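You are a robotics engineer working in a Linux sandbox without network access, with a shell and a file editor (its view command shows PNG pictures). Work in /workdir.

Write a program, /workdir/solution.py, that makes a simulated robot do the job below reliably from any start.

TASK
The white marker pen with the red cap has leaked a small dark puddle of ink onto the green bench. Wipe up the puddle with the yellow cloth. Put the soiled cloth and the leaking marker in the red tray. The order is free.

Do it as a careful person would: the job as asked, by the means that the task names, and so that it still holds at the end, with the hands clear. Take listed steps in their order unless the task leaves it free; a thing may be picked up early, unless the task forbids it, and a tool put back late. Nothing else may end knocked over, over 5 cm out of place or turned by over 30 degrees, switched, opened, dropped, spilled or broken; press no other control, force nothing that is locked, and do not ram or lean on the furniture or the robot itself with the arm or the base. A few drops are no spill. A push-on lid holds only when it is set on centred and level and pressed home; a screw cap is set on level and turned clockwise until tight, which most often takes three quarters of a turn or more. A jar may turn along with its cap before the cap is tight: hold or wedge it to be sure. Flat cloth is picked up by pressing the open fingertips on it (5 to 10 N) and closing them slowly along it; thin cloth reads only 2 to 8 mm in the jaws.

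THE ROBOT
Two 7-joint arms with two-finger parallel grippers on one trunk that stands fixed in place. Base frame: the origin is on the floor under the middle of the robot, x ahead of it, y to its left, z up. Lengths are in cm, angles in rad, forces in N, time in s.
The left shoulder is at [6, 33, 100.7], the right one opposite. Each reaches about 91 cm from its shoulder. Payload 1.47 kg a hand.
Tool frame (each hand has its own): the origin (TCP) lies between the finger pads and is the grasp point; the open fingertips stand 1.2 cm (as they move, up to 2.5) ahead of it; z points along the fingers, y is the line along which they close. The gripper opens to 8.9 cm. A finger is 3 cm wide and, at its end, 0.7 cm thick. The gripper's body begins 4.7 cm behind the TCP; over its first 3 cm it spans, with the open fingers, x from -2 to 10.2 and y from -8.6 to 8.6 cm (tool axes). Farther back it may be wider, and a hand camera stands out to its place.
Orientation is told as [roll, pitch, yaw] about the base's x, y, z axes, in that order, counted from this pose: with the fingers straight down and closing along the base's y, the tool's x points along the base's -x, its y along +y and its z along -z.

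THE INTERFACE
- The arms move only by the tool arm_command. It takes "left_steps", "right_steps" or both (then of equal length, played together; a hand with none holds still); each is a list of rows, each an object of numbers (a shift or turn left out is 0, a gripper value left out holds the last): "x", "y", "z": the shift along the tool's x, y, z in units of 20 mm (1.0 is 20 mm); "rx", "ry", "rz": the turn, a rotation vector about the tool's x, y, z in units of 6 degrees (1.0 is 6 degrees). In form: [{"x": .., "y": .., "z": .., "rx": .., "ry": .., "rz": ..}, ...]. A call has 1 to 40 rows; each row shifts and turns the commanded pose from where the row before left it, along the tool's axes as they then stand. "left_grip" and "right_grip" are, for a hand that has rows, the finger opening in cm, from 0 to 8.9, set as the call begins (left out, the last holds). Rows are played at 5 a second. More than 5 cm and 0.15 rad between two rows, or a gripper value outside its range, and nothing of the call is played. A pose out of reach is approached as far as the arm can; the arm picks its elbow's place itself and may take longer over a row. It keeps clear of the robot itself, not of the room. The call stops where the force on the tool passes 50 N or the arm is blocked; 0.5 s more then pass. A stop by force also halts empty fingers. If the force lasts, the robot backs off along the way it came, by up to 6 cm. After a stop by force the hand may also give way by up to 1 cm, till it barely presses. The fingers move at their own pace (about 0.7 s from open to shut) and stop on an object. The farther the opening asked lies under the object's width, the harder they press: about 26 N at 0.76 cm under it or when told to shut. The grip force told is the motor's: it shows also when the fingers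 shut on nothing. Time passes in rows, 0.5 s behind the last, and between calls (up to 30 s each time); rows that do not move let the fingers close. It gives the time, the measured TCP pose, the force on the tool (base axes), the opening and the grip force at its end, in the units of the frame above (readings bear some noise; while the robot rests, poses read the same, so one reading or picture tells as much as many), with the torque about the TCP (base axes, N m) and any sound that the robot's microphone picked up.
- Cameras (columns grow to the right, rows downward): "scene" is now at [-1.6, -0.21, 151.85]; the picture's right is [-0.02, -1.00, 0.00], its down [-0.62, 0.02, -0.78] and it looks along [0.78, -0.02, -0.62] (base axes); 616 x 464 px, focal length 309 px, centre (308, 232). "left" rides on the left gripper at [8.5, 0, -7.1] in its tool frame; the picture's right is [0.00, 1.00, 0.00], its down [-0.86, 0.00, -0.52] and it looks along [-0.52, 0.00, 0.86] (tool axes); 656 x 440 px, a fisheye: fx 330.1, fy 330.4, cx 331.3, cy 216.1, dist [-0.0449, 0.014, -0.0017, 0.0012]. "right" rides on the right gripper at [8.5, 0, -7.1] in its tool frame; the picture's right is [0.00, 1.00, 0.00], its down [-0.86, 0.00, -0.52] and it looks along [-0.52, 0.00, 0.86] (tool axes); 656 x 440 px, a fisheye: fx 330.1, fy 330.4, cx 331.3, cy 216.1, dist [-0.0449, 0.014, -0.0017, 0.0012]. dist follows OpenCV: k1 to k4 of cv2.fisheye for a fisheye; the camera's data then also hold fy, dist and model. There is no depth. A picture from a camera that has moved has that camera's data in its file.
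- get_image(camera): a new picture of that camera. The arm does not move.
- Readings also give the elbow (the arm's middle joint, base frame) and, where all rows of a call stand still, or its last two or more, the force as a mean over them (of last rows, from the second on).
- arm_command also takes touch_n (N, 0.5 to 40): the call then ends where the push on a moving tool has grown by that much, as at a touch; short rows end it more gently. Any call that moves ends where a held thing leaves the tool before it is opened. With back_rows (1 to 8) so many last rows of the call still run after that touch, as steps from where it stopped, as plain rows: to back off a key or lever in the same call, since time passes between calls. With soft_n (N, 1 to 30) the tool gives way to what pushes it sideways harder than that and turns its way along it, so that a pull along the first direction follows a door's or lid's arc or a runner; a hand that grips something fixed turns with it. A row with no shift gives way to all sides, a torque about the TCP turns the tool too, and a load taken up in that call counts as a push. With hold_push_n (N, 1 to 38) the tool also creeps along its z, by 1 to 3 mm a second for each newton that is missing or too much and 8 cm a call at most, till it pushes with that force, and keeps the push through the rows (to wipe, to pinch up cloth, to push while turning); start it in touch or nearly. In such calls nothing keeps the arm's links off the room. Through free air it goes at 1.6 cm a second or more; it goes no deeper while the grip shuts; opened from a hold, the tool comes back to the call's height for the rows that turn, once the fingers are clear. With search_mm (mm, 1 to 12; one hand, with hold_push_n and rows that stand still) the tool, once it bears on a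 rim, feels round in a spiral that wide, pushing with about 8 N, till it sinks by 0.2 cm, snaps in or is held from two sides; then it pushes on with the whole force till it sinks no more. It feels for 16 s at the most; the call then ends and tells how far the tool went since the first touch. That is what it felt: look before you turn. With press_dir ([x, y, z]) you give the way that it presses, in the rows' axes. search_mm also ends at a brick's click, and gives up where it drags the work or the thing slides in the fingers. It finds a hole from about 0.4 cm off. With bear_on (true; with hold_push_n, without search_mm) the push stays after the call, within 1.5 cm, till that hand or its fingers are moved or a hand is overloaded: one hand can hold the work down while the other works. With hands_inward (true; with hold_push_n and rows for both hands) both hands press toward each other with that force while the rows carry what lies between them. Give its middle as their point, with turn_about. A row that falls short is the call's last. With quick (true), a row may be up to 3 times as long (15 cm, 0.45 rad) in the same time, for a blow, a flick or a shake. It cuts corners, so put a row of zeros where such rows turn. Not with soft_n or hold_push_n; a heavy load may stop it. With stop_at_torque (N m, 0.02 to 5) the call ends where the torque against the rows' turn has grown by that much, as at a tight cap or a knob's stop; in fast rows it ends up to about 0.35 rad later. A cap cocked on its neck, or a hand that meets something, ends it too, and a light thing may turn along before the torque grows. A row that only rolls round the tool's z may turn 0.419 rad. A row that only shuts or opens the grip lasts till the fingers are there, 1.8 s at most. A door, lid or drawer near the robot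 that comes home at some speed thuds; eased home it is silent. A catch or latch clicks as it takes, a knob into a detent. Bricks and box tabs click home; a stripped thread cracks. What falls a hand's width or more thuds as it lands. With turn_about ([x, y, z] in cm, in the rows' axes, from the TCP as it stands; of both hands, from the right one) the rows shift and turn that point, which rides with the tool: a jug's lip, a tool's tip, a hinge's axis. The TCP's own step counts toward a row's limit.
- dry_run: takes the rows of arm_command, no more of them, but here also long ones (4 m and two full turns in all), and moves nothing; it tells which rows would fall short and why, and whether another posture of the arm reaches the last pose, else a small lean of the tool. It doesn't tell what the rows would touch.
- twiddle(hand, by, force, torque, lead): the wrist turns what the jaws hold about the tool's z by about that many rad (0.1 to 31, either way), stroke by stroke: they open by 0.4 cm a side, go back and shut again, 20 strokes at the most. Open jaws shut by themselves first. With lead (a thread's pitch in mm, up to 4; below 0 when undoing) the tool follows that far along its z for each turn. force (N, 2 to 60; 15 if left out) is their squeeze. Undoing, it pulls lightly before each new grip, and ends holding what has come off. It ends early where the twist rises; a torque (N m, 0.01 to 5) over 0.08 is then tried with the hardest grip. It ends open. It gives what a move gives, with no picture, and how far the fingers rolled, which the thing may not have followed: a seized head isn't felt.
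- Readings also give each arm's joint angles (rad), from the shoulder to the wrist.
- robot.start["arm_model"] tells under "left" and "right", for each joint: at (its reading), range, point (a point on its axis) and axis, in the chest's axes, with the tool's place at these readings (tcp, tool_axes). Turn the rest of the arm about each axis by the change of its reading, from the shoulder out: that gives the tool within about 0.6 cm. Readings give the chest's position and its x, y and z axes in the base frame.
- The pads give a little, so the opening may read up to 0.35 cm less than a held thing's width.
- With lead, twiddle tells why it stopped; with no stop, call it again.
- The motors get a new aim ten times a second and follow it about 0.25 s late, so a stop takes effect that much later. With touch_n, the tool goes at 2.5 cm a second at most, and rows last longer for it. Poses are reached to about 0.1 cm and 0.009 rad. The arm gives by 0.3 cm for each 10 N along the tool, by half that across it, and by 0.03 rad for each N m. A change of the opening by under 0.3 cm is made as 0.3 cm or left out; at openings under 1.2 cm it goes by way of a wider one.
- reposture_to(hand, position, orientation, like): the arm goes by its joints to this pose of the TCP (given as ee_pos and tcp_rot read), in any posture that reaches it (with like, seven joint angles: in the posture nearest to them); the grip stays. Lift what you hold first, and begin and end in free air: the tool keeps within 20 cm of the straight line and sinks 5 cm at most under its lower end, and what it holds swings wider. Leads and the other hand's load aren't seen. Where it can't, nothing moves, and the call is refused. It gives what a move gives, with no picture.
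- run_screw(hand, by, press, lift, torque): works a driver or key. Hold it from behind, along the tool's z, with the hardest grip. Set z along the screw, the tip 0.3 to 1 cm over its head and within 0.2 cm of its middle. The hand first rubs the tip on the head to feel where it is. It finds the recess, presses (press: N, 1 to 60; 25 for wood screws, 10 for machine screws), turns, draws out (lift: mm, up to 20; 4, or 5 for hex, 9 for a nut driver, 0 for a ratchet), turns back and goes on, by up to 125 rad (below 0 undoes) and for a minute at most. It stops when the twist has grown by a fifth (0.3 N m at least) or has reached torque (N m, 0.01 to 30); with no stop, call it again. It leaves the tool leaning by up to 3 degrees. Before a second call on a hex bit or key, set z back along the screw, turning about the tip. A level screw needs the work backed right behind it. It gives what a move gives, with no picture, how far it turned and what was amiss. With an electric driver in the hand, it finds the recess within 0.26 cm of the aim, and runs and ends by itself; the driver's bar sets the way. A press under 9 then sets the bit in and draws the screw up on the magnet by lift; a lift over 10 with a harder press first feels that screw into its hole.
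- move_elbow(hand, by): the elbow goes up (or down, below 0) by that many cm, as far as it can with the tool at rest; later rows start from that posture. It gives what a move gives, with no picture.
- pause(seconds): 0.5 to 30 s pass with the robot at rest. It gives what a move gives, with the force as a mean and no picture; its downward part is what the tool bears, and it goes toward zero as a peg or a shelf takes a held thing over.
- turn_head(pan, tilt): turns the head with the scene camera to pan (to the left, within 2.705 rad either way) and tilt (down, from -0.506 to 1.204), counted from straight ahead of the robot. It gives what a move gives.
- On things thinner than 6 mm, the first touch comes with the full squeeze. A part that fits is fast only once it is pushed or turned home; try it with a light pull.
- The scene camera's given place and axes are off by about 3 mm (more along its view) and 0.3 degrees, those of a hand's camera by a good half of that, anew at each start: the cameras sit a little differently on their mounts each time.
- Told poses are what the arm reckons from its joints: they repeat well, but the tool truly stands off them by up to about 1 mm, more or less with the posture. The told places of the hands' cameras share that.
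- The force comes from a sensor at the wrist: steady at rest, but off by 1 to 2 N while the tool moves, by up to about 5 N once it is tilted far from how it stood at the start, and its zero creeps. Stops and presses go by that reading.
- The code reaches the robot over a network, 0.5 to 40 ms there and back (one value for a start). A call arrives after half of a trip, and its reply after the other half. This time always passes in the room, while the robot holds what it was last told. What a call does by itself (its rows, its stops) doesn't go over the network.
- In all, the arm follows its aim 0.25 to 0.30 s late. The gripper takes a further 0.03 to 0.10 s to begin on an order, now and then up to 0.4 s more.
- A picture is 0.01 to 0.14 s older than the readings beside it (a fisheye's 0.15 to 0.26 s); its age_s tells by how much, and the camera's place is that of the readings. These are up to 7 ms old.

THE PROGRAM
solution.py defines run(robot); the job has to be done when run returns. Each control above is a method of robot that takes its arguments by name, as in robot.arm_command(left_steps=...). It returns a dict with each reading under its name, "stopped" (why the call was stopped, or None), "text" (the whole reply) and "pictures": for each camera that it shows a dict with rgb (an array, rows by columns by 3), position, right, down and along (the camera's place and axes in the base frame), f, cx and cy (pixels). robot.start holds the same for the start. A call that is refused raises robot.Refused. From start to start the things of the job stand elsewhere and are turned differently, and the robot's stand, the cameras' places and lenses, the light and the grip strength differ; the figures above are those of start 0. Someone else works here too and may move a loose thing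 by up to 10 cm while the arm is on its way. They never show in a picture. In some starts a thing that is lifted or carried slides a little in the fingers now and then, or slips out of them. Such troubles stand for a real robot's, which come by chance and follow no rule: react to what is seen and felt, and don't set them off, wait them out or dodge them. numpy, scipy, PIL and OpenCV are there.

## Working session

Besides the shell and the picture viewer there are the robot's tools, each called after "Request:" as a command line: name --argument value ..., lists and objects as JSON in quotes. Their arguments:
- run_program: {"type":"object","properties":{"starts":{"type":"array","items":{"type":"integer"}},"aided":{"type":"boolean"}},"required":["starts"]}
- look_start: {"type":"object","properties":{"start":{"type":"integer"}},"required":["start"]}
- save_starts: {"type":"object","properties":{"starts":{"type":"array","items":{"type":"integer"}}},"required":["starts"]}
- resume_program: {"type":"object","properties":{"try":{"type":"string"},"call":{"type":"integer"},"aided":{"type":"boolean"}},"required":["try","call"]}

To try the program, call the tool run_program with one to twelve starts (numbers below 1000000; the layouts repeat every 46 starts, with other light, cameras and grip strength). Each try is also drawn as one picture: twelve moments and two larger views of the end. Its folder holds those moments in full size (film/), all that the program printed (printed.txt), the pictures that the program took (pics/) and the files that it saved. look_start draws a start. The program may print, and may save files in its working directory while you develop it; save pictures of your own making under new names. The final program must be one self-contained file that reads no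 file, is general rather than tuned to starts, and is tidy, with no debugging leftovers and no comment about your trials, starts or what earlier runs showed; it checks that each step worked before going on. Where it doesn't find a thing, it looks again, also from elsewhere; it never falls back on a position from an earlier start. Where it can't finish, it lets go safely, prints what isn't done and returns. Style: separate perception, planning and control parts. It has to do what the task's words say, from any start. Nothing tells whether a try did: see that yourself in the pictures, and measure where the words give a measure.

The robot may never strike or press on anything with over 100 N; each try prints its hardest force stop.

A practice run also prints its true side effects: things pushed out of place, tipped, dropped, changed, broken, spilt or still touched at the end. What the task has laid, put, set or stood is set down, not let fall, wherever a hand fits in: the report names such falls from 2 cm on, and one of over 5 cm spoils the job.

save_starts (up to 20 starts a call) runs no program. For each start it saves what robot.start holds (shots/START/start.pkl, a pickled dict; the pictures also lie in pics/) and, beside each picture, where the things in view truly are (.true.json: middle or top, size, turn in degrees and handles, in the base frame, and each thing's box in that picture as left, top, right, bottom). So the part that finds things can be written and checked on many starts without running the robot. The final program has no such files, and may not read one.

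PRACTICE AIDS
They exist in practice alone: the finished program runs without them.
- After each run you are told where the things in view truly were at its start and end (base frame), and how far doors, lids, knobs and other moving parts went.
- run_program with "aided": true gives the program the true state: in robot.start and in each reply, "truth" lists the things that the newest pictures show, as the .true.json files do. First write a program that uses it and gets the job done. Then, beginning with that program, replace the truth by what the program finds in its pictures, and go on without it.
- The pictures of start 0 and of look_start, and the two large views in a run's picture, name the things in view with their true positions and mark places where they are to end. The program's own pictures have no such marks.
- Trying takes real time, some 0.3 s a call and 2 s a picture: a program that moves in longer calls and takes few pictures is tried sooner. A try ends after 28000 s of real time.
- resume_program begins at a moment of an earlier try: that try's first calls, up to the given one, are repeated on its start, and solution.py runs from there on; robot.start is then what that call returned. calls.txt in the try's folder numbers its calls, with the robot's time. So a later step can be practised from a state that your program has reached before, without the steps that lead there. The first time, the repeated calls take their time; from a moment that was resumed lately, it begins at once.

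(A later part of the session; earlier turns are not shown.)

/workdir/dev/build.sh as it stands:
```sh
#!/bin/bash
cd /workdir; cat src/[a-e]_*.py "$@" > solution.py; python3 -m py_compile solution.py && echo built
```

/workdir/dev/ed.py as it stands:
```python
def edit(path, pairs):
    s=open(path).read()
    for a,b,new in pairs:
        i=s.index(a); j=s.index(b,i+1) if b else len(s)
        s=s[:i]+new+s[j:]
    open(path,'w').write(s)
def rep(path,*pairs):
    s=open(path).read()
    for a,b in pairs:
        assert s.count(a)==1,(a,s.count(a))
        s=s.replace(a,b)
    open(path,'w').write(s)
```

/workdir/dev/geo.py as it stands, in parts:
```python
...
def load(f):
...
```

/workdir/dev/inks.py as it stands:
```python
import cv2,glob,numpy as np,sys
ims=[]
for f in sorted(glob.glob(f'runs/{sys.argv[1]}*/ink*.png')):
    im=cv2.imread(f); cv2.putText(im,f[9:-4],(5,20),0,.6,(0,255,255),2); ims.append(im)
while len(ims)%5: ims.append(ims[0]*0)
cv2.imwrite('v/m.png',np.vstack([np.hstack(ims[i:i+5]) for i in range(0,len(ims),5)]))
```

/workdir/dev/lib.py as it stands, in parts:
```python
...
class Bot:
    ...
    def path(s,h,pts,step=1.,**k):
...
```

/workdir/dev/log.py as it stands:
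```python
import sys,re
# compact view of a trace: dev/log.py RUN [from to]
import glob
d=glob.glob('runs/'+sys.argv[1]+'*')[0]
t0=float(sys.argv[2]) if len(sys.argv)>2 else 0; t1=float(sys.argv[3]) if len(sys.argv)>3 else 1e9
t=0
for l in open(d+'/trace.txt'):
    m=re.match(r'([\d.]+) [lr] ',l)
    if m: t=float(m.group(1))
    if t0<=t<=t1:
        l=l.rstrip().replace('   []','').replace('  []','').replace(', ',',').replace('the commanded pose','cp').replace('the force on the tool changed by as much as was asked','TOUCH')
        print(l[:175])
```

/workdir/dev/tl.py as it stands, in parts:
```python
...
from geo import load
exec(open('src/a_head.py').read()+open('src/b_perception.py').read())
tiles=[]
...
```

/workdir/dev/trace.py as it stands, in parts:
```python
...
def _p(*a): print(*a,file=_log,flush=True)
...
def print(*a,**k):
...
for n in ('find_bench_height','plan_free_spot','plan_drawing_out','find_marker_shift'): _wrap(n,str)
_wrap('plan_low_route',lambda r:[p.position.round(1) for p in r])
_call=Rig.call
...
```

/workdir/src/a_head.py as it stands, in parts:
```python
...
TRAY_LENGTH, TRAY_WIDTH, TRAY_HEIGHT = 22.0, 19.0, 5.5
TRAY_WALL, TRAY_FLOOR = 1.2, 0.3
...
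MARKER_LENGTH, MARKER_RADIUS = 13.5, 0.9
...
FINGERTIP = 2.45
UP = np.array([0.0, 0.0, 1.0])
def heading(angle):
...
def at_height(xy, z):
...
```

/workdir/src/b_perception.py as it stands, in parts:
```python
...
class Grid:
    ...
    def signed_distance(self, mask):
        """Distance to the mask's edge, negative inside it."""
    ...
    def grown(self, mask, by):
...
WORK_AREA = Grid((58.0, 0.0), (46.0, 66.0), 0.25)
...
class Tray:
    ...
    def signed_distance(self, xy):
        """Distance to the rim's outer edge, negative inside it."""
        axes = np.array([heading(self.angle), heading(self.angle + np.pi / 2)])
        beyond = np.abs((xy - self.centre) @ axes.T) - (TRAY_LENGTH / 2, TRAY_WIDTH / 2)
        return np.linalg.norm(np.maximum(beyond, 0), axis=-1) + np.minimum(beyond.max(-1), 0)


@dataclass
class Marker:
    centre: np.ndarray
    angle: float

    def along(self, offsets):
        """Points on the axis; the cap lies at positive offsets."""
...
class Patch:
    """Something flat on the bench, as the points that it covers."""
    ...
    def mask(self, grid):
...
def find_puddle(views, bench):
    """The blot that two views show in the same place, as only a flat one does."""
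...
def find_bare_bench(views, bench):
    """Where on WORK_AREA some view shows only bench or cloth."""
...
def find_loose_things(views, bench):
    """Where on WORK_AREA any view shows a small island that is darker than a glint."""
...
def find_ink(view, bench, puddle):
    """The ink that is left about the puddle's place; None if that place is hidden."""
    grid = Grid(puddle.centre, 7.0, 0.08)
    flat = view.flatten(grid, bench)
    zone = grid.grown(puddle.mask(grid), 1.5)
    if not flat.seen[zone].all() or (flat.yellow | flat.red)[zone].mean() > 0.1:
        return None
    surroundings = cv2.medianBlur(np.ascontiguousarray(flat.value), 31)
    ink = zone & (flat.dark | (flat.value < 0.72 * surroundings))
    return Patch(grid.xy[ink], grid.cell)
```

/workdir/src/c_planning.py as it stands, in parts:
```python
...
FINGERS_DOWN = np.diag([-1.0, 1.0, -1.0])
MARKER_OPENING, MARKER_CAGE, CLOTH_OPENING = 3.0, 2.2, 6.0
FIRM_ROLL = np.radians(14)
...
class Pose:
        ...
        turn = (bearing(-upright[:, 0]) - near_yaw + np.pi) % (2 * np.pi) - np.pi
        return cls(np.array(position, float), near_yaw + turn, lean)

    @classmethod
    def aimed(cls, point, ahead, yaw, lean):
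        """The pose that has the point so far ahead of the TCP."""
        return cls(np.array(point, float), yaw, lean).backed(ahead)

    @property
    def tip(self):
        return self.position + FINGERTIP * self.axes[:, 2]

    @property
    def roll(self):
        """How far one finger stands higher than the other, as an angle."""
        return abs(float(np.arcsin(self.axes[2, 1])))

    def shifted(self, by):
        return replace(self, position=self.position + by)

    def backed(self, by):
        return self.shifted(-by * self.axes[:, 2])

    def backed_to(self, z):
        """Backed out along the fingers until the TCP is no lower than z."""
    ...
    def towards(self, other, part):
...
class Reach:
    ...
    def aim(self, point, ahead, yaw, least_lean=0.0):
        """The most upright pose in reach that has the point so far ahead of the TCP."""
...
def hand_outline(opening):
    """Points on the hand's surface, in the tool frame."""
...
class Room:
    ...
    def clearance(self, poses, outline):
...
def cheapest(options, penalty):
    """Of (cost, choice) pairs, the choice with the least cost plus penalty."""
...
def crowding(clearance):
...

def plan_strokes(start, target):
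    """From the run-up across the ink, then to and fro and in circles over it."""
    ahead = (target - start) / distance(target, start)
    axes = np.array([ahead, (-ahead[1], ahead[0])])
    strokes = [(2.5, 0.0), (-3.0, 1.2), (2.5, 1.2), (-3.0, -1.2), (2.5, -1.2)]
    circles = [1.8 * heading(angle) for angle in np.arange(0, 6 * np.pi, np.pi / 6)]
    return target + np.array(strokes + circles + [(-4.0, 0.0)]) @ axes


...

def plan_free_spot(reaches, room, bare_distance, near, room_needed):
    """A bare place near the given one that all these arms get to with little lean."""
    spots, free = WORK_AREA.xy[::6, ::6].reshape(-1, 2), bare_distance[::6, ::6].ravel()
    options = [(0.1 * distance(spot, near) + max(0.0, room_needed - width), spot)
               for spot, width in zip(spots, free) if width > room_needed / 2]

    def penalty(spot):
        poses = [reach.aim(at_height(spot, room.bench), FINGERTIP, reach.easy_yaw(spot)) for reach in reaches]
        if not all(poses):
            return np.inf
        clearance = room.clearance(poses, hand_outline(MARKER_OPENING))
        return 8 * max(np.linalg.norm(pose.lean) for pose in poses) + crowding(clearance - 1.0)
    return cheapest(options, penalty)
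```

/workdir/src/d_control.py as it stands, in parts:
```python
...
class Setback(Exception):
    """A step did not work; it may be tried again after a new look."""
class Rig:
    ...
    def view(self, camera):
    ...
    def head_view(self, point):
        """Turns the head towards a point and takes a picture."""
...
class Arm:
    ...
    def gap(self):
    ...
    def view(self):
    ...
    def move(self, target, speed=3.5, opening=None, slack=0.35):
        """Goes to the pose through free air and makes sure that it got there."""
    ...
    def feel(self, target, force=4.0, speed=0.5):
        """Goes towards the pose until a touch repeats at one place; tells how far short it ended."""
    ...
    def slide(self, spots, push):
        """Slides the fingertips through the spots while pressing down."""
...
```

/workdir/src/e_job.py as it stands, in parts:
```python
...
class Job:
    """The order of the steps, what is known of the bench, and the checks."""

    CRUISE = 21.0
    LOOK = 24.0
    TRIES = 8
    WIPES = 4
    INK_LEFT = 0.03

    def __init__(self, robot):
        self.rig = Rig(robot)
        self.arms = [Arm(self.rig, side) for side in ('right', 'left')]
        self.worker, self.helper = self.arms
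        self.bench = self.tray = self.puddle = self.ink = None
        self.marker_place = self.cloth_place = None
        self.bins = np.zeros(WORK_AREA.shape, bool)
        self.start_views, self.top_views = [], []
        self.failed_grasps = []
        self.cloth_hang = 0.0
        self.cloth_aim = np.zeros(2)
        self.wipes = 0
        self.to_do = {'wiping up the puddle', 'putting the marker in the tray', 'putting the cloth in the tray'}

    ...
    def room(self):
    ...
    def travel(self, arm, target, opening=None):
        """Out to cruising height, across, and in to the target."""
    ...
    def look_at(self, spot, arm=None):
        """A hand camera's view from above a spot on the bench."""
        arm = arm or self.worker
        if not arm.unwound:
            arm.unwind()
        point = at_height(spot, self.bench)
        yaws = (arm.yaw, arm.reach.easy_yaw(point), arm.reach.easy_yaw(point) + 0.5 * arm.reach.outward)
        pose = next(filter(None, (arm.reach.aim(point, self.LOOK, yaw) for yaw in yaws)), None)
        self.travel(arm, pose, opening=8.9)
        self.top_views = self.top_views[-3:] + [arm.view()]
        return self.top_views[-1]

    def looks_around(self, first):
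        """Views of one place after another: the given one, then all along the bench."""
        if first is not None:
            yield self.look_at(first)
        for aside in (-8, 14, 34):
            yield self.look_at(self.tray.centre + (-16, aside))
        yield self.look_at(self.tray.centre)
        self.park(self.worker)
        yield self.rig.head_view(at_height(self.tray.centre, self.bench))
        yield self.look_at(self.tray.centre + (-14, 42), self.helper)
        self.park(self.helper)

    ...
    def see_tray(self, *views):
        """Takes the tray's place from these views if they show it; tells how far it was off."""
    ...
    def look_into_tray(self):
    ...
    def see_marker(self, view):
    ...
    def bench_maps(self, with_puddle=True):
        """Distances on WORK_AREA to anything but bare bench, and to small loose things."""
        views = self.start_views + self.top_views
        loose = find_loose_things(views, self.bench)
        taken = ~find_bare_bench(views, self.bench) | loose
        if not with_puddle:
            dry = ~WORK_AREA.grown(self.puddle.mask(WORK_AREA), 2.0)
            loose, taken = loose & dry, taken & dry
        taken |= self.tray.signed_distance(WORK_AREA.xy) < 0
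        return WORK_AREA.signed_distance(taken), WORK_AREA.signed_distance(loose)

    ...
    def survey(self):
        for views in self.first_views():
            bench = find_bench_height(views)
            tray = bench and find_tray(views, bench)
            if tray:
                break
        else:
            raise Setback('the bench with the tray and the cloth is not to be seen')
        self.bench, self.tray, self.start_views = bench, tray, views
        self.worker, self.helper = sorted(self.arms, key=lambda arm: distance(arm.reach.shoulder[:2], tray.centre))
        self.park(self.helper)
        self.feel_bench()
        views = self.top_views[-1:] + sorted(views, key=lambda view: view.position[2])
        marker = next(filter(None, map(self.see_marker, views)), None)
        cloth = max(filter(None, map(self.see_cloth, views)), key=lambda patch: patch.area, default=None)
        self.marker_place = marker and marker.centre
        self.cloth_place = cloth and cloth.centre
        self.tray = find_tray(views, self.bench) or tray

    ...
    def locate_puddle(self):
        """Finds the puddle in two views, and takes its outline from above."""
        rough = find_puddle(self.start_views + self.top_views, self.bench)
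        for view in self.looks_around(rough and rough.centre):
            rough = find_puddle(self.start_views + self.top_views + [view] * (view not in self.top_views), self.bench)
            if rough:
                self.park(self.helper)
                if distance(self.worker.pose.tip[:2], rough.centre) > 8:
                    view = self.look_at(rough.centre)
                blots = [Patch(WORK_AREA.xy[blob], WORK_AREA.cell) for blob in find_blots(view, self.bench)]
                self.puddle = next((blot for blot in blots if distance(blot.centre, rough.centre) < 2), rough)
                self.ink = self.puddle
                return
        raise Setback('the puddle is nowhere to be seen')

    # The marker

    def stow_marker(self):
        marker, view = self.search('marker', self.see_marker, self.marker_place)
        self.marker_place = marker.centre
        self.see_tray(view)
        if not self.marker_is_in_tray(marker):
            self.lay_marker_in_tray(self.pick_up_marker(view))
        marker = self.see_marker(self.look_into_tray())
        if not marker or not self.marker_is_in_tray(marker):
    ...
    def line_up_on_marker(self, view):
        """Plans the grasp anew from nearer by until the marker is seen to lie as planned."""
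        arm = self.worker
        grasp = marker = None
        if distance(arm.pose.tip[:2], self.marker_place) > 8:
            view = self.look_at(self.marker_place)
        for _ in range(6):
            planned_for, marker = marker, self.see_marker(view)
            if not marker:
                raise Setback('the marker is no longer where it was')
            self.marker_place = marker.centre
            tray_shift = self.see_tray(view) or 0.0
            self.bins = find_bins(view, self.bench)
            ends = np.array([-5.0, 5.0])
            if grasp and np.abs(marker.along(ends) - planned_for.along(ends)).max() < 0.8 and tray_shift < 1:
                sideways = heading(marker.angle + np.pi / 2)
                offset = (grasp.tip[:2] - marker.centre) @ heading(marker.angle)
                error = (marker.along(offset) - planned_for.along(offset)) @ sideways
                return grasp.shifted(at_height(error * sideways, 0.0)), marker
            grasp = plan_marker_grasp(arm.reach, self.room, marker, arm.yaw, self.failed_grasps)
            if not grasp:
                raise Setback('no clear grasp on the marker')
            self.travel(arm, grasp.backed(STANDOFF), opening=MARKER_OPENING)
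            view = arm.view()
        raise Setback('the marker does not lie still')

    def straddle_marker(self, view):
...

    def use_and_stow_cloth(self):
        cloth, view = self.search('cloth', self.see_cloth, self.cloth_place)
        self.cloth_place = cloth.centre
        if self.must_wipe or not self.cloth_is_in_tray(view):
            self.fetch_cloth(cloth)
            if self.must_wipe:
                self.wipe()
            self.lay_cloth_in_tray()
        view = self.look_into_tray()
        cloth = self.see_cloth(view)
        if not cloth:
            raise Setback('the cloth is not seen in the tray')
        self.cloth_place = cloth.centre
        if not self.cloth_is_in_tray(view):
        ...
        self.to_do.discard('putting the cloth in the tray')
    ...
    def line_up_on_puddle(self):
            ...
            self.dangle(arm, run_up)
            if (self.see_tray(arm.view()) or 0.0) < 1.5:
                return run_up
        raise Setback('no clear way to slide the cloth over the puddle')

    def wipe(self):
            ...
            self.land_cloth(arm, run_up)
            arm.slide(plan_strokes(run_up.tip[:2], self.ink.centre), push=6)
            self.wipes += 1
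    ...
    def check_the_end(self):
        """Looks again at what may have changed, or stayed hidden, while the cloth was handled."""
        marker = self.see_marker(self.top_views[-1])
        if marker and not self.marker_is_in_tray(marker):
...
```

```bash
cd /workdir && cat > /tmp/e1.py <<'E'
import sys; sys.path.insert(0,'dev')
from ed import *
rep('src/b_perception.py',
("""        return np.linalg.norm(np.maximum(beyond, 0), axis=-1) + np.minimum(beyond.max(-1), 0)
""","""        return np.linalg.norm(np.maximum(beyond, 0), axis=-1) + np.minimum(beyond.max(-1), 0)

    def kept_off(self, xy, gap):
        \"\"\"The points, moved outwards where they are nearer to the rim than the gap.\"\"\"
        slope = [self.signed_distance(xy + step) - self.signed_distance(xy - step) for step in 0.5 * np.eye(2)]
        return xy + (np.maximum(0.0, gap - self.signed_distance(xy)) * slope).T
"""),
("""    zone = grid.grown(puddle.mask(grid), 1.5)
    if not flat.seen[zone].all() or (flat.yellow | flat.red)[zone].mean() > 0.1:
        return None
    surroundings = cv2.medianBlur(np.ascontiguousarray(flat.value), 31)
    ink = zone & (flat.dark | (flat.value < 0.72 * surroundings))
    return Patch(grid.xy[ink], grid.cell)
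""","""    place = puddle.mask(grid)
    hidden = grid.grown(flat.yellow | flat.red | ~flat.seen, 0.6)
    if hidden[place].mean() > 0.05:
        return None
    surroundings = cv2.medianBlur(np.ascontiguousarray(flat.value), 31)
    ink = grid.grown(place, 1.5) & ~hidden & (flat.dark | (flat.value < 0.72 * surroundings))
    return Patch(grid.xy[ink], grid.cell)
"""))
rep('src/c_planning.py',
("MARKER_OPENING, MARKER_CAGE, CLOTH_OPENING = 3.0, 2.2, 6.0","MARKER_CAGE, MARKER_OPENING, CLOTH_OPENING, FULL_OPENING = 2.2, 3.0, 6.0, 8.9"),
('''def plan_strokes(start, target):
    """From the run-up across the ink, then to and fro and in circles over it."""''',
'''def plan_strokes(start, target, tray):
    """From the run-up across the ink, then to and fro and in circles over it, clear of the tray."""'''),
("    return target + np.array(strokes + circles + [(-4.0, 0.0)]) @ axes\n",
 "    return tray.kept_off(target + np.array(strokes + circles + [(-4.0, 0.0)]) @ axes, 2.6)\n"),
('''def plan_free_spot(''','''def plan_tray_push(reach, room, points, gap, loose_distance, yaw_now):
    """First and last pose of the shortest push on a wall that takes the tray so far from the points."""
    tray, outline = room.tray, hand_outline(FULL_OPENING)
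    taken = (loose_distance < 0) | (room.bin_distance < 0)
    taken = WORK_AREA.xy[taken & (tray.signed_distance(WORK_AREA.xy) > 0)]
    options = []
    for quarter, flip in product(range(4), (0, np.pi)):
        angle = tray.angle + quarter * np.pi / 2
        shifts = np.multiply.outer(np.arange(1.0, 12.1, 0.5), heading(angle))
        shift = next((by for by in shifts if tray.signed_distance(points - by).min() > gap), None)
        if shift is None:
            continue
        wall = tray.centre - heading(angle) * (TRAY_WIDTH if quarter % 2 else TRAY_LENGTH) / 2
        last = reach.aim(at_height(wall + shift - 1.4 * heading(angle), room.bench + 3.0), FINGERTIP, angle + flip)
        if last:
            swept = np.count_nonzero(tray.signed_distance(taken - shift) < -TRAY_WALL) * WORK_AREA.cell ** 2
            cost = np.linalg.norm(shift) + 0.5 * swept + 0.3 * abs(last.yaw - yaw_now)
            options.append((cost, (last.shifted(at_height(-shift - 1.8 * heading(angle), 0.0)), last)))
    return cheapest(options, lambda poses: crowding(room.clearance([poses[0], poses[0].backed(6)], outline)))


def plan_free_spot('''))
rep('src/e_job.py',
("""    WIPES = 4
""","""    WIPES = 4
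    PUSHES = 4
    WIPING_ROOM = 4.0
"""),
("        self.start_views, self.top_views = [], []\n","        self.views = []\n"),
("        self.wipes = 0\n","        self.wipes = self.pushes = 0\n"),
("""        self.travel(arm, pose, opening=8.9)
        self.top_views = self.top_views[-3:] + [arm.view()]
        return self.top_views[-1]
""","""        self.travel(arm, pose, opening=FULL_OPENING)
        return self.remember(arm.view())

    def remember(self, view):
        \"\"\"Keeps the first and the newest few views of the bench.\"\"\"
        self.views.append(view)
        del self.views[4:-4]
        return view
"""),
("""        yield self.rig.head_view(at_height(self.tray.centre, self.bench))
        yield self.look_at(self.tray.centre + (-14""","""        yield self.remember(self.rig.head_view(at_height(self.tray.centre, self.bench)))
        yield self.look_at(self.tray.centre + (-14"""),
("""        views = self.start_views + self.top_views
        loose = find_loose_things(views, self.bench)
        taken = ~find_bare_bench(views, self.bench) | loose
""","""        loose = find_loose_things(self.views, self.bench)
        taken = ~find_bare_bench(self.views, self.bench) | loose
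"""),
("self.bench, self.tray, self.start_views = bench, tray, views","self.bench, self.tray, self.views = bench, tray, views"),
("        views = self.top_views[-1:] + sorted(views, key=lambda view: view.position[2])\n",
 "        views = sorted(self.views, key=lambda view: view.position[2])\n"),
("        rough = find_puddle(self.start_views + self.top_views, self.bench)\n","        rough = find_puddle(self.views, self.bench)\n"),
("find_puddle(self.start_views + self.top_views + [view] * (view not in self.top_views), self.bench)","find_puddle(self.views, self.bench)"),
("""    # The marker
""","""    # The tray

    def push_tray_from(self, points, gap):
        \"\"\"Pushes the tray by a wall, with both fingers, until it stands so far from the points.\"\"\"
        arm = self.worker
        self.pushes += 1
        push = plan_tray_push(arm.reach, self.room, points, gap, self.bench_maps()[1], arm.yaw)
        if not push:
            raise Setback('no clear way to push the tray aside')
        first, last = push
        self.travel(arm, first.backed(5), opening=FULL_OPENING)
        if arm.feel(first) > 0.5:
            raise Setback('the hand met something beside the tray')
        arm.feel(last, force=12)
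        arm.move(arm.pose.towards(first, 0.4), speed=1.0)
        self.look_into_tray()

    # The marker
"""),
("""            if not grasp:
                raise Setback('no clear grasp on the marker')
""","""            if not grasp:
                axis = marker.along(np.linspace(-0.5, 0.5, 7) * MARKER_LENGTH)
                if self.tray.signed_distance(axis).min() < 2.5 and self.pushes < self.PUSHES:
                    self.push_tray_from(axis, 3.5)
                raise Setback('no clear grasp on the marker')
"""),
("""    def use_and_stow_cloth(self):
""","""    @property
    def tray_is_in_the_way(self):
        return (self.must_wipe and self.pushes < self.PUSHES
                and self.tray.signed_distance(self.puddle.centre) < self.WIPING_ROOM)

    def use_and_stow_cloth(self):
        while self.tray_is_in_the_way:
            self.push_tray_from(self.puddle.centre, self.WIPING_ROOM + 1)
"""),
("""            if (self.see_tray(arm.view()) or 0.0) < 1.5:
                return run_up
""","""            tray_shift = self.see_tray(arm.view(), self.rig.view('scene')) or 0.0
            if self.tray_is_in_the_way:
                raise Setback('the tray has come to stand too near the puddle')
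            if tray_shift < 1.5:
                return run_up
"""),
("plan_strokes(run_up.tip[:2], self.ink.centre)","plan_strokes(run_up.tip[:2], self.ink.centre, self.tray)"),
("self.see_marker(self.top_views[-1])","self.see_marker(self.views[-1])"),
)
E
python3 /tmp/e1.py && sed -i "s/^_wrap('plan_low_route'/_wrap('plan_tray_push',lambda r:[_P(p) for p in r])\n&/" dev/trace.py && grep -n top_views src/*.py; 
cat > dev/hook_tray.py <<'E'


# ---- dev hook: after the marker is stowed, shove the tray towards / over the puddle
_locate=Job.locate_puddle
def _hooked(self):
    if not getattr(self,'_did',False):
        self._did=True
        arm=self.worker
        k=int(round(sum(self.rig.robot.start['right_ee_pos'])*100))%3
        by=[np.array([-5.,2.]),np.array([-8.5,2.5]),np.array([-9.,0.])][k]
        _p('HOOK',by)
        # drag it by pressing on its floor
        m=self.marker_place
        spot=self.tray.centre+0.0*(self.tray.centre-m)
        spot=self.tray.centre+1.5*(self.tray.centre-m)/np.linalg.norm(self.tray.centre-m)
        pose=arm.reach.aim(at_height(spot,self.bench+.3),FINGERTIP,arm.yaw)
        self.travel(arm,pose.shifted(3*UP),opening=3.0)
        arm.feel(pose.shifted(-1*UP))
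        arm.slide([arm.pose.tip[:2]+by],push=12)
        self.look_into_tray()
        _p('HOOK END')
    return _locate(self)
_hooked.__name__='locate_puddle'
Job.locate_puddle=_hooked
E
dev/build.sh dev/trace.py dev/hook_tray.py
```

```text
built
```

Request:
run_program --starts '[23,24,25,27]' --aided true

```text
start 23: the program ran to its end; ended at 209 s after 112 calls; force stops 0; side effects: reject tray was pushed out of place; picture: runs/013_start23/film.png
truly, at the start (base frame, cm): cleaning cloth middle [66.8, 24.8, 76.1], its own corners [[56.7, 32.8, 76.1], [58.7, 15.2, 76.1], [76.3, 17.0, 76.1], [74.4, 34.6, 76.1]], 100% lying open; reject tray middle [80.0, -12.0, 78.7], turned 0.0 degrees; marker pen middle [70.2, -24.1, 76.9], turned 2.0 degrees; thumb screw middle [69.8, 5.5, 76.8], turned -10.0 degrees
truly, at the end (base frame, cm): cleaning cloth middle [72.3, -17.9, 78.0], its own corners [[65.9, -14.4, 76.5], [69.7, -18.8, 76.5], [68.7, -17.7, 76.5], [78.2, -18.5, 76.5]], 27% lying open; reject tray middle [73.1, -17.4, 78.7], turned 1.0 degrees; marker pen middle [77.9, -16.9, 77.3], turned 91.0 degrees; lamp bracket middle [77.6, -38.4, 87.5], turned -123.0 degrees; lamp bracket middle [69.6, -40.7, 87.4], turned -99.0 degrees; lamp bracket middle [67.2, -40.6, 84.6], turned 112.0 degrees; lamp bracket middle [78.9, -40.8, 88.7], turned -76.0 degrees; lamp bracket middle [68.2, -43.1, 90.0], turned 85.0 degrees; lamp bracket middle [72.5, -39.6, 81.4], turned 176.0 degrees; lamp bracket middle [65.6, -41.2, 83.1], turned -26.0 degrees; lamp bracket middle [77.8, -40.8, 84.3], turned -1.0 degrees; lamp bracket middle [70.8, -41.9, 84.1], turned 6.0 degrees; lamp bracket middle [85.6, -37.1, 80.8], turned 18.0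 degrees; lamp bracket middle [65.4, -44.9, 89.6], turned 83.0 degrees; lamp bracket middle [74.3, -42.5, 84.7], turned -33.0 degrees; lamp bracket middle [79.7, -44.2, 84.7], turned 172.0 degrees
use_and_stow_cloth: the hand met something beside the tray
done

start 24: the program ran to its end; ended at 189 s after 111 calls; force stops 0; side effects: none; picture: runs/013_start24/film.png
truly, at the start (base frame, cm): cleaning cloth middle [66.8, 19.8, 76.1], its own corners [[56.7, 27.8, 76.1], [58.7, 10.2, 76.1], [76.3, 12.0, 76.1], [74.4, 29.6, 76.1]], 100% lying open; reject tray middle [80.0, -17.0, 78.7], turned 0.0 degrees; marker pen middle [61.2, -30.6, 76.9], turned -10.0 degrees; lamp bracket middle [65.4, -49.9, 89.6], turned 83.0 degrees; lamp bracket middle [68.2, -48.1, 90.0], turned 85.0 degrees; lamp bracket middle [67.2, -45.6, 84.6], turned 112.0 degrees; lamp bracket middle [65.5, -48.9, 84.1], turned -45.0 degrees; lamp bracket middle [65.6, -46.2, 83.1], turned -26.0 degrees; lamp bracket middle [69.6, -45.7, 87.4], turned -99.0 degrees; lamp bracket middle [66.5, -53.4, 86.0], turned -24.0 degrees; lamp bracket middle [70.8, -46.9, 84.1], turned 6.0 degrees; lamp bracket middle [65.4, -53.8, 85.3], turned -117.0 degrees; lamp bracket middle [68.3, -46.5, 79.9], turned 26.0 degrees; lamp bracket middle [72.5, -44.6, 81.4], turned 176.0 degrees; lamp bracket middle [67.1, -48.1, 77.8], turned -88.0 degrees; lamp bracket middle [77.6, -43.4, 87.5], turned -123.0 degrees
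truly, at the end (base frame, cm): 
stow_marker: the right hand missed the marker
done

start 25: the program ran to its end; ended at 209 s after 110 calls; force stops 0; side effects: reject tray was pushed out of place; picture: runs/013_start25/film.png
truly, at the start (base frame, cm): cleaning cloth middle [61.8, 19.8, 76.1], its own corners [[51.7, 27.8, 76.1], [53.7, 10.2, 76.1], [71.3, 12.0, 76.1], [69.4, 29.6, 76.1]], 100% lying open; reject tray middle [75.0, -17.0, 78.7], turned 0.0 degrees; marker pen middle [56.2, -29.3, 76.9], turned 59.0 degrees; lamp bracket middle [62.2, -45.6, 84.6], turned 112.0 degrees; lamp bracket middle [63.2, -48.1, 90.0], turned 85.0 degrees; lamp bracket middle [60.4, -49.9, 89.6], turned 83.0 degrees; lamp bracket middle [64.6, -45.7, 87.4], turned -99.0 degrees; lamp bracket middle [60.6, -46.2, 83.1], turned -26.0 degrees; lamp bracket middle [60.5, -48.9, 84.1], turned -45.0 degrees; lamp bracket middle [65.8, -46.9, 84.1], turned 6.0 degrees; lamp bracket middle [61.5, -53.4, 86.0], turned -24.0 degrees; lamp bracket middle [67.5, -44.6, 81.4], turned 176.0 degrees; lamp bracket middle [72.6, -43.4, 87.5], turned -123.0 degrees; lamp bracket middle [63.3, -46.5, 79.9], turned 26.0 degrees; lamp bracket middle [60.4, -53.8, 85.3], turned -117.0 degrees; thumb screw middle [64.8, 0.5, 76.8], turned -10.0 degrees
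truly, at the end (base frame, cm): cleaning cloth middle [68.5, -23.0, 78.0], its own corners [[64.0, -21.5, 76.5], [65.0, -21.0, 77.0], [66.7, -23.9, 76.9], [75.2, -23.8, 76.7]], 28% lying open; reject tray middle [69.3, -22.7, 78.7], turned 0.0 degrees; marker pen middle [62.9, -21.6, 77.2], turned 89.0 degrees; lamp bracket middle [72.6, -43.4, 87.5], turned -123.0 degrees; lamp bracket middle [73.9, -45.8, 88.7], turned -76.0 degrees; lamp bracket middle [64.6, -45.7, 87.4], turned -99.0 degrees; lamp bracket middle [62.2, -45.6, 84.6], turned 112.0 degrees; lamp bracket middle [63.2, -48.1, 90.0], turned 85.0 degrees; lamp bracket middle [67.5, -44.6, 81.4], turned 176.0 degrees; lamp bracket middle [72.8, -45.8, 84.3], turned -1.0 degrees; lamp bracket middle [80.6, -42.1, 80.8], turned 18.0 degrees; lamp bracket middle [65.8, -46.9, 84.1], turned 6.0 degrees; lamp bracket middle [60.6, -46.2, 83.1], turned -26.0 degrees; lamp bracket middle [74.7, -49.2, 84.7], turned 172.0 degrees; lamp bracket middle [80.7, -46.2, 86.6], turned -56.0 degrees; lamp bracket middle [73.8, -49.6, 86.5], turned -162.0 degrees
done

start 27: the program ran to its end; ended at 153 s after 86 calls; force stops 0; side effects: none; picture: runs/013_start27/film.png
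truly, at the start (base frame, cm): 
truly, at the end (base frame, cm): 
done
```

```bash
cd /workdir && for r in 23 24 25 27; do echo == $r; python3 dev/log.py 013_start$r | sed -n '/HOOK END/,/plan_pinch/p' | cut -c1-150; python3 dev/log.py 013_start$r | grep -E 'HOOK \[|find_ink|plan_run'; done; python3 dev/inks.py 013
```

```text
== 23
HOOK END
   > find_puddle [63.88 -2.82] area 11.375
73.9 r look_at/travel/move 4 [63.87,-2.8,99.9] [0.002,-0.002,-1.572] F [0.2,0.0,0.1] gap 8.88 j [0.5,0.7,-0.1,1.0,0.0,1.5,-1.1]
   > find_puddle [63.88 -2.82] area 11.375
   > plan_tray_push ['[72.19  0.88 81.44] yaw -89 lean [4. 2.]','[72.32 -6.42 81.44] yaw -89 lean [4. 2.]']
75.4 r push_tray_from/travel/move 2 [67.46,-1.48,97.08] [0.07,0.023,-1.548] F [0.3,0.0,0.3] gap 8.88 j [0.5,0.8,-0.1,0.9,0.0,1.4,-1.1]
77.7 r push_tray_from/travel/move 4 [71.69,0.74,86.28] [0.079,0.033,-1.557] F [0.4,-0.2,-0.2] gap 8.88 j [0.4,1.3,0.3,0.4,-0.3,1.4,-1.0]
78.4 r use_and_stow_cloth/push_tray_from/feel 10 [71.69,0.77,86.32] [0.08,0.033,-1.555] F [0.5,-0.1,-0.3] gap 8.88 j [0.4,1.3,0.3,0.4,-0.3,1.4,-1.0]  
!! use_and_stow_cloth: the hand met something beside the tray
80.6 r free_hands 8 [67.29,-1.47,97.06] [0.081,0.035,-1.555] F [-0.1,-0.4,0.4] gap 8.88 j [0.3,0.8,0.4,0.9,-0.3,1.4,-1.0]
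   > plan_tray_push ['[72.19  0.88 81.44] yaw -89 lean [4. 2.]','[72.32 -6.42 81.44] yaw -89 lean [4. 2.]']
83.5 r push_tray_from/travel/move 4 [71.62,0.62,86.3] [0.079,0.03,-1.551] F [0.5,0.1,-0.6] gap 8.88 j [0.3,1.3,0.8,0.4,-0.8,1.5,-1.0]
86.1 r use_and_stow_cloth/push_tray_from/feel 10 [72.07,0.76,81.44] [0.077,0.028,-1.551] F [0.1,-0.4,0.3] gap 8.88 j [0.4,1.4,0.8,0.4,-0.8,1.4,-1.0]
89.7 r use_and_stow_cloth/push_tray_from/feel 15 [72.37,-6.43,81.45] [0.073,0.028,-1.552] F [-0.4,-0.1,0.1] gap 8.88 j [0.1,1.1,0.7,1.0,-0.6,1.2,-1.0]
90.9 r use_and_stow_cloth/push_tray_from/move 3 [72.33,-3.5,81.38] [0.075,0.028,-1.552] F [0.3,0.0,-0.3] gap 8.88 j [0.1,1.2,0.7,0.8,-0.6,1.2,-1.0]
92.6 r look_at/travel/move 5 [68.94,-4.94,97.02] [0.075,0.028,-1.552] F [0.2,-0.4,0.2] gap 8.88 j [0.1,0.9,0.7,0.9,-0.5,1.4,-1.0]
94.5 r look_at/travel/move 3 [70.71,-12.25,99.91] [0.077,0.019,-1.552] F [0.3,-0.5,0.0] gap 8.88 j [-0.0,0.8,0.7,0.9,-0.6,1.5,-1.1]
   > find_tray [ 72.86 -17.08] 1.0
96.1 r look_at/travel/move 2 [70.95,-17.56,99.96] [0.077,0.021,-1.553] F [0.3,-0.3,0.0] gap 8.88 j [-0.2,0.8,0.8,1.0,-0.5,1.4,-1.1]
   > find_tray [ 72.86 -17.08] 1.0
100.2 r look_at/travel/move 11 [60.25,18.77,98.52] [0.269,0.239,-1.515] F [0.3,-0.5,-0.3] gap 8.88 j [0.4,0.9,0.7,1.0,-0.6,1.1,-0.6]
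   > find_cloth [66.81 24.9 ] area 325.625
   > plan_pinch [65.81 23.94 78.87] yaw -136 lean [25. 24.]
HOOK [-9.  0.]
   > plan_run_up [57.38  8.44 78.45] yaw -150 lean [0. 0.]
   > find_ink [65.17 -5.03] area 0.288
   > find_ink None area 0.000
== 24
HOOK END
   > find_puddle [63.71 -8.03] area 11.375
90.7 r look_at/travel/move 4 [63.73,-8.02,100.09] [0.0,0.0,-1.557] F [0.1,0.3,-0.2] gap 8.87 j [0.6,0.6,-0.3,1.2,0.1,1.4,-1.2]
   > find_puddle [63.71 -8.03] area 11.375
   > plan_tray_push ['[ 59.94 -14.93  81.53] yaw 0 lean [0. 0.]','[ 67.74 -14.93  81.53] yaw 0 lean [0. 0.]']
94.5 r push_tray_from/travel/move 13 [59.95,-15.0,97.07] [0.0,-0.002,0.002] F [-0.2,0.2,-0.4] gap 8.87 j [0.3,0.3,-0.0,1.6,0.0,1.2,-2.8]
95.9 r push_tray_from/travel/move 4 [59.94,-14.92,86.48] [0.0,-0.002,0.0] F [0.2,0.3,-0.5] gap 8.87 j [0.4,0.4,-0.0,1.8,0.0,0.9,-2.8]
98.5 r use_and_stow_cloth/push_tray_from/feel 10 [59.92,-14.89,81.63] [0.0,0.007,0.0] F [0.1,-0.3,-0.3] gap 8.87 j [0.4,0.5,-0.0,1.8,0.0,0.8,-2.8]
102.2 r use_and_stow_cloth/push_tray_from/feel 16 [67.74,-14.9,81.55] [0.0,0.0,0.0] F [-1.7,0.6,0.5] gap 8.87 j [0.3,0.8,-0.1,1.4,0.0,1.0,-2.9]
103.6 r use_and_stow_cloth/push_tray_from/move 4 [64.58,-14.89,81.58] [0.0,-0.002,0.0] F [-0.2,0.2,-0.1] gap 8.87 j [0.3,0.6,-0.0,1.6,0.0,0.9,-2.9]
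105.2 r look_at/travel/move 5 [64.55,-14.94,96.95] [0.0,-0.003,0.0] F [0.2,0.4,-1.0] gap 8.87 j [0.3,0.5,-0.1,1.4,0.0,1.3,-2.9]
106.5 r look_at/travel/move 3 [71.35,-15.72,99.91] [0.031,-0.114,-0.002] F [0.1,0.5,-0.8] gap 8.87 j [0.3,0.7,-0.1,1.0,0.0,1.3,-2.9]
   > find_tray [ 79.93 -15.31] 0.0
108.4 r look_at/travel/move 3 [75.28,-16.4,99.64] [0.101,-0.175,-0.272] F [-0.2,0.4,-0.8] gap 8.87 j [0.3,0.8,-0.1,0.9,0.1,1.3,-2.7]
   > find_tray [ 79.93 -15.31] 0.0
112.3 r look_at/travel/move 10 [61.66,15.38,99.1] [0.229,-0.153,-0.282] F [-0.2,0.6,-1.2] gap 8.87 j [0.7,0.8,-0.0,0.9,0.0,1.2,-2.2]
   > find_cloth [66.62 19.67] area 323.562
   > plan_pinch [65.87 19.02 78.93] yaw -139 lean [18. 16.]
HOOK [-8.5  2.5]
   > plan_run_up [ 61.01 -20.75  78.53] yaw -192 lean [0. 0.]
   > find_ink None area 0.000
== 25
HOOK END
   > find_puddle [58.98 -7.8 ] area 11.812
76.1 r look_at/travel/move 4 [58.94,-7.74,99.92] [0.003,-0.005,-1.593] F [-0.3,0.0,-0.2] gap 8.87 j [0.4,0.4,0.1,1.4,-0.0,1.3,-1.1]
   > find_puddle [59.01 -7.85] area 11.438
   > plan_tray_push ['[69.45 -4.26 81.48] yaw -90 lean [0. 0.]','[ 69.45 -11.56  81.48] yaw -90 lean [0. 0.]']
78.1 r push_tray_from/travel/move 3 [66.78,-5.5,97.04] [-0.004,0.003,-1.574] F [-0.3,-0.4,0.0] gap 8.87 j [0.4,0.8,0.1,0.9,-0.0,1.5,-1.1]
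79.5 r push_tray_from/travel/move 4 [69.5,-4.26,86.64] [0.003,0.0,-1.566] F [-0.4,0.0,0.2] gap 8.87 j [0.4,1.0,0.1,0.9,-0.1,1.3,-1.1]
82.3 r use_and_stow_cloth/push_tray_from/feel 11 [69.34,-4.21,81.29] [0.002,0.0,-1.566] F [-0.2,-0.1,0.3] gap 8.87 j [0.4,1.0,0.0,1.0,-0.0,1.2,-1.1]
86.0 r use_and_stow_cloth/push_tray_from/feel 15 [69.51,-11.67,81.42] [-0.007,0.0,-1.574] F [-0.3,0.1,-0.1] gap 8.87 j [0.3,0.9,0.0,1.2,-0.0,1.1,-1.2]
87.4 r use_and_stow_cloth/push_tray_from/move 3 [69.43,-8.61,81.48] [0.0,-0.002,-1.574] F [-0.3,-0.2,-0.1] gap 8.87 j [0.4,0.9,0.0,1.1,-0.0,1.1,-1.2]
89.1 r look_at/travel/move 5 [68.56,-9.02,97.09] [0.002,-0.002,-1.574] F [-0.2,0.0,0.3] gap 8.87 j [0.3,0.8,0.0,0.9,-0.0,1.5,-1.2]
90.3 r look_at/travel/move 3 [69.45,-16.89,99.96] [0.0,0.0,-1.574] F [-0.1,0.3,-0.3] gap 8.87 j [0.2,0.7,0.0,0.9,-0.0,1.5,-1.3]
   > find_tray [ 69.37 -22.64] -1.0
91.9 r look_at/travel/move 2 [69.33,-22.61,100.06] [0.0,0.0,-1.574] F [-0.7,0.1,-0.3] gap 8.87 j [0.1,0.6,0.0,1.1,-0.0,1.5,-1.4]
   > find_tray [ 69.37 -22.64] -1.0
95.5 r look_at/travel/move 12 [57.81,15.81,99.4] [0.173,0.164,-1.564] F [-0.1,0.0,0.0] gap 8.87 j [0.7,0.7,0.1,1.0,-0.1,1.2,-0.8]
   > find_cloth [62.28 19.88] area 335.750
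   > plan_pinch [61.76 19.38 78.81] yaw -137 lean [13. 12.]
HOOK [-9.  0.]
   > plan_run_up [52.51  3.41 78.48] yaw -150 lean [0. 0.]
   > find_ink None
   > find_ink None area 0.000
== 27
HOOK END
   > find_puddle [54.09 -3.1 ] area 11.438
68.0 r look_at/travel/move 6 [54.01,-3.15,100.02] [0.0,-0.002,0.006] F [0.1,0.0,0.0] gap 8.84 j [0.5,0.3,0.1,1.6,-0.0,1.3,-2.6]
   > find_puddle [54.09 -3.1 ] area 11.438
70.4 r look_at/travel/move 7 [53.22,20.41,99.21] [0.175,-0.157,-0.004] F [0.0,0.1,-0.4] gap 8.84 j [0.7,0.7,0.2,1.0,-0.1,1.2,-2.2]
   > find_cloth [56.71 24.69] area 317.188
   > plan_pinch [56.33 24.25 78.78] yaw -131 lean [ 9. 10.]
HOOK [-5.  2.]
   > plan_run_up [ 51.39 -15.64  78.49] yaw -192 lean [0. 0.]
   > find_ink None area 0.000
```

View /workdir/v/m.png

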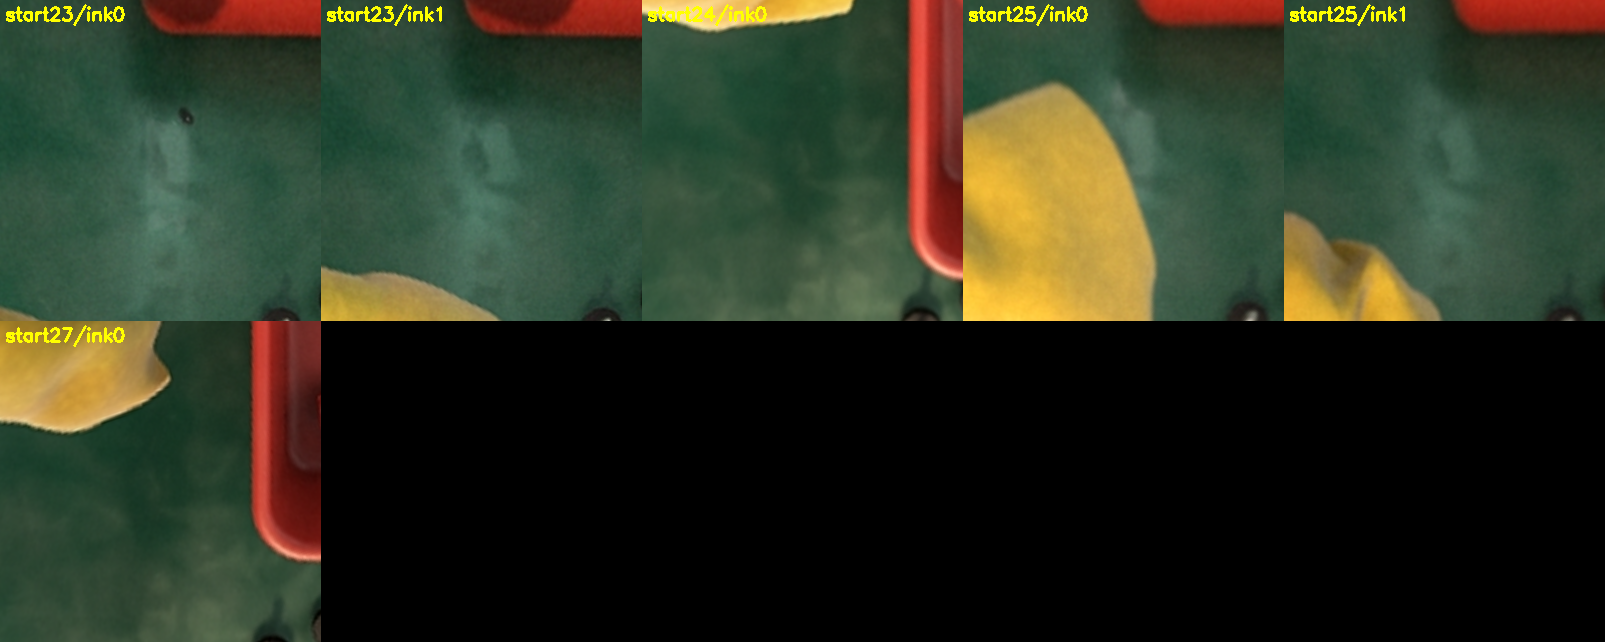

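```bash
cd /workdir && grep -n '^78.4' runs/013_start23/trace.txt | cut -c1-700; grep -n -i -E 'reach|short' runs/01[12]_*/trace.txt | cut -c1-60,170-420 | head -20; grep -n ' 7[78]\.[0-9]' runs/013_start23/calls.txt | cut -c1-400
```

```text
69:78.4 r use_and_stow_cloth/push_tray_from/feel 10 [71.69, 0.77, 86.32] [0.08, 0.033, -1.555] F [0.5, -0.1, -0.3] gap 8.88 j [0.4, 1.3, 0.3, 0.4, -0.3, 1.4, -1.0]  right hand out of reach, approached as far as the arm can: row 1 (row 1: the arm is stretched; short by 0.5 cm and 0.0 rad)
48:48 77.7 s arm_command
49:49 78.4 s arm_command
```

```bash
cd /workdir && python3 - <<'E'
import glob,re
for d in sorted(glob.glob('runs/01[123]_*')):
    best=(9,'')
    J=[]
    for l in open(d+'/trace.txt'):
        m=re.match(r'([\d.]+) r (\S+) .* j \[([^\]]*)\]',l)
        if m:
            j=[float(x) for x in m.group(3).split(',')]; J.append(j)
            if j[3]<best[0]: best=(j[3],m.group(2),j)
    import numpy as np
    J=np.array(J)
    print(d[5:],best,J.min(0)[[0,2,4,6]],J.max(0)[[0,2,4,6]])
E
python3 -c "
import pickle
s=pickle.load(open('/workdir/shots/0/start.pkl','rb')); print(s['arm_model']['right']['range'])"
```

```text
011_start10 (0.9, 'look_at/travel/move', [0.3, 0.8, -0.1, 0.9, 0.1, 1.3, -1.4]) [ 0.2 -0.4  0.  -2.7] [ 0.9 -0.   0.3  0.4]
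011_start11 (0.8, 'use_and_stow_cloth/lay_cloth_in_tray/move', [0.3, 0.9, -0.3, 0.8, 0.3, 1.3, 0.1]) [ 0.2 -0.8 -0.4 -2.9] [ 1.4 -0.   0.4  0.4]
011_start12 (0.9, 'use_and_stow_cloth/lay_cloth_in_tray/move', [0.3, 1.0, -0.3, 0.9, 0.3, 1.1, 0.0]) [ 0.1 -0.5  0.  -2.8] [ 0.8 -0.1  0.3  0.4]
011_start17 (0.7, 'use_and_stow_cloth/lay_cloth_in_tray/move', [0.2, 1.0, -0.1, 0.7, 0.1, 1.5, 0.1]) [ 0.1 -0.2 -0.1 -2.7] [0.7 0.1 0.4 0.7]
011_start22 (0.7, 'use_and_stow_cloth/lay_cloth_in_tray/move', [0.3, 1.0, -0.2, 0.7, 0.2, 1.4, 0.2]) [ 0.1 -0.5  0.  -2.7] [ 0.9 -0.   0.5  0.7]
011_start26 (0.4, 'pick_up_cloth/travel/move', [0.7, 1.1, 0.1, 0.4, -0.1, 1.7, -2.6]) [ 0.1 -0.2 -0.2 -2.9] [0.7 0.2 0.2 0.1]
011_start3 (0.9, 'stow_marker/lay_marker_in_tray/move', [0.4, 0.9, -0.2, 0.9, 0.2, 1.3, -1.3]) [ 0.1 -0.5  0.  -2.9] [ 1.  -0.   0.3  0.6]
011_start5 (0.9, 'pick_up_cloth/dangle/move', [0.7, 0.9, -0.1, 0.9, 0.1, 1.0, -0.1]) [ 0.1 -0.4  0.  -2.9] [ 0.8 -0.   0.3  0.4]
011_start6 (0.7, 'use_and_stow_cloth/lay_cloth_in_tray/move', [0.3, 1.0, -0.3, 0.7, 0.2, 1.5, 0.2]) [ 0.1 -0.4  0.  -2.9] [ 0.9 -0.   0.2  0.5]
011_start7 (0.8, 'use_and_stow_cloth/lay_cloth_in_tray/move', [0.4, 0.9, -0.5, 0.8, 0.4, 1.3, 1.7]) [ 0.2 -0.6  0.  -2.8] [ 1.  -0.   0.5  1.7]
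011_start8 (0.8, 'pick_up_cloth/dangle/move', [0.8, 0.9, -0.2, 0.8, 0.2, 0.9, -0.1]) [ 0.2 -0.5 -0.  -2.9] [ 0.9 -0.   0.3  0.5]
011_start9 (0.8, 'pick_up_cloth/travel/move', [0.9, 0.9, -0.1, 0.8, 0.1, 1.3, -0.0]) [ 0.1 -0.5 -0.3 -2.9] [0.9 0.1 0.3 0.5]
012_start0 (0.8, 'pick_up_cloth/dangle/move', [0.9, 0.9, -0.2, 0.8, 0.2, 1.1, -0.1]) [ 0.1 -0.5  0.  -2.9] [ 1.  -0.   0.6  0.4]
012_start1 (0.8, 'pick_up_cloth/travel/move', [0.9, 0.9, -0.1, 0.8, 0.1, 1.4, -0.0]) [ 0.1 -0.6 -0.  -2.7] [ 0.9 -0.   0.3  0.7]
012_start13 (0.9, 'stow_marker/lay_marker_in_tray/move', [0.4, 0.9, 0.1, 0.9, -0.3, 1.4, -2.7]) [ 0.2 -0.4 -0.3 -2.9] [0.9 0.3 0.2 0.7]
012_start14 (0.9, 'stow_marker/lay_marker_in_tray/move', [0.4, 0.9, 0.1, 0.9, -0.3, 1.5, -2.6]) [ 0.2 -0.7 -0.4 -2.8] [1.3 0.3 0.2 0.7]
012_start15 (0.9, 'look_at/travel/move', [0.3, 0.8, -0.1, 0.9, 0.1, 1.3, -1.4]) [ 0.1 -0.4  0.  -2.9] [ 0.9 -0.   0.3  0.4]
012_start16 (0.9, 'stow_marker/lay_marker_in_tray/feel', [0.3, 1.1, -0.2, 0.9, 0.1, 0.7, -1.4]) [ 0.1 -0.5  0.  -2.9] [ 0.9 -0.1  0.3  0.5]
012_start18 (0.8, 'stow_marker/lay_marker_in_tray/move', [0.3, 0.9, 0.0, 0.8, -0.0, 1.4, -1.2]) [ 0.1 -0.4 -0.1 -2.7] [0.8 0.1 0.1 0.7]
012_start19 (0.4, 'use_and_stow_cloth/lay_cloth_in_tray/move', [0.2, 1.1, -0.1, 0.4, 0.1, 1.6, 0.1]) [ 0.1 -0.5  0.  -2.9] [ 0.8 -0.   0.5  0.7]
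012_start2 (0.9, 'look_at/travel/move', [0.1, 0.7, -0.0, 0.9, 0.0, 1.5, -2.9]) [ 0.1 -0.9 -0.  -2.9] [1.2 0.  0.7 1.8]
012_start20 (0.7, 'use_and_stow_cloth/lay_cloth_in_tray/move', [0.2, 1.0, -0.2, 0.7, 0.1, 1.4, 0.1]) [ 0.2 -0.4 -0.  -2.7] [0.8 0.1 0.3 0.4]
012_start21 (0.4, 'use_and_stow_cloth/lay_cloth_in_tray/move', [0.2, 1.1, -0.1, 0.4, 0.1, 1.6, 0.2]) [ 0.1 -0.2 -0.1 -2.7] [0.8 0.1 0.4 0.7]
012_start4 (0.4, 'pick_up_cloth/travel/move', [0.7, 1.1, 0.2, 0.4, -0.1, 1.6, 0.0]) [ 0.1 -0.2 -0.1 -2.7] [0.7 0.2 0.3 0.8]
013_start23 (0.4, 'push_tray_from/travel/move', [0.4, 1.3, 0.3, 0.4, -0.3, 1.4, -1.0]) [-0.2 -0.6 -0.8 -2.8] [0.6 0.8 0.4 0.4]
013_start24 (0.9, '_hooked/travel/move', [0.3, 0.8, -0.3, 0.9, 0.2, 1.3, -1.4]) [ 0.  -0.9 -0.3 -2.9] [ 1.2 -0.   0.4  0.4]
013_start25 (0.8, '_hooked/travel/move', [0.2, 1.1, -0.0, 0.8, 0.0, 1.1, -1.3]) [ 0.1 -0.2 -0.1 -2.9] [0.8 0.1 0.1 0.2]
013_start27 (0.9, 'look_at/travel/move', [0.3, 0.7, 0.0, 0.9, -0.0, 1.5, -2.8]) [ 0.1 -0.8 -0.3 -3. ] [1.4 0.2 0.3 0.7]
[[-3.05433, 3.05433], [-2.02458, 2.05949], [-3.05433, 3.05433], [-0.05236, 3.15905], [-3.05433, 3.05433], [-1.65806, 3.10669], [-3.05433, 3.05433]]
```

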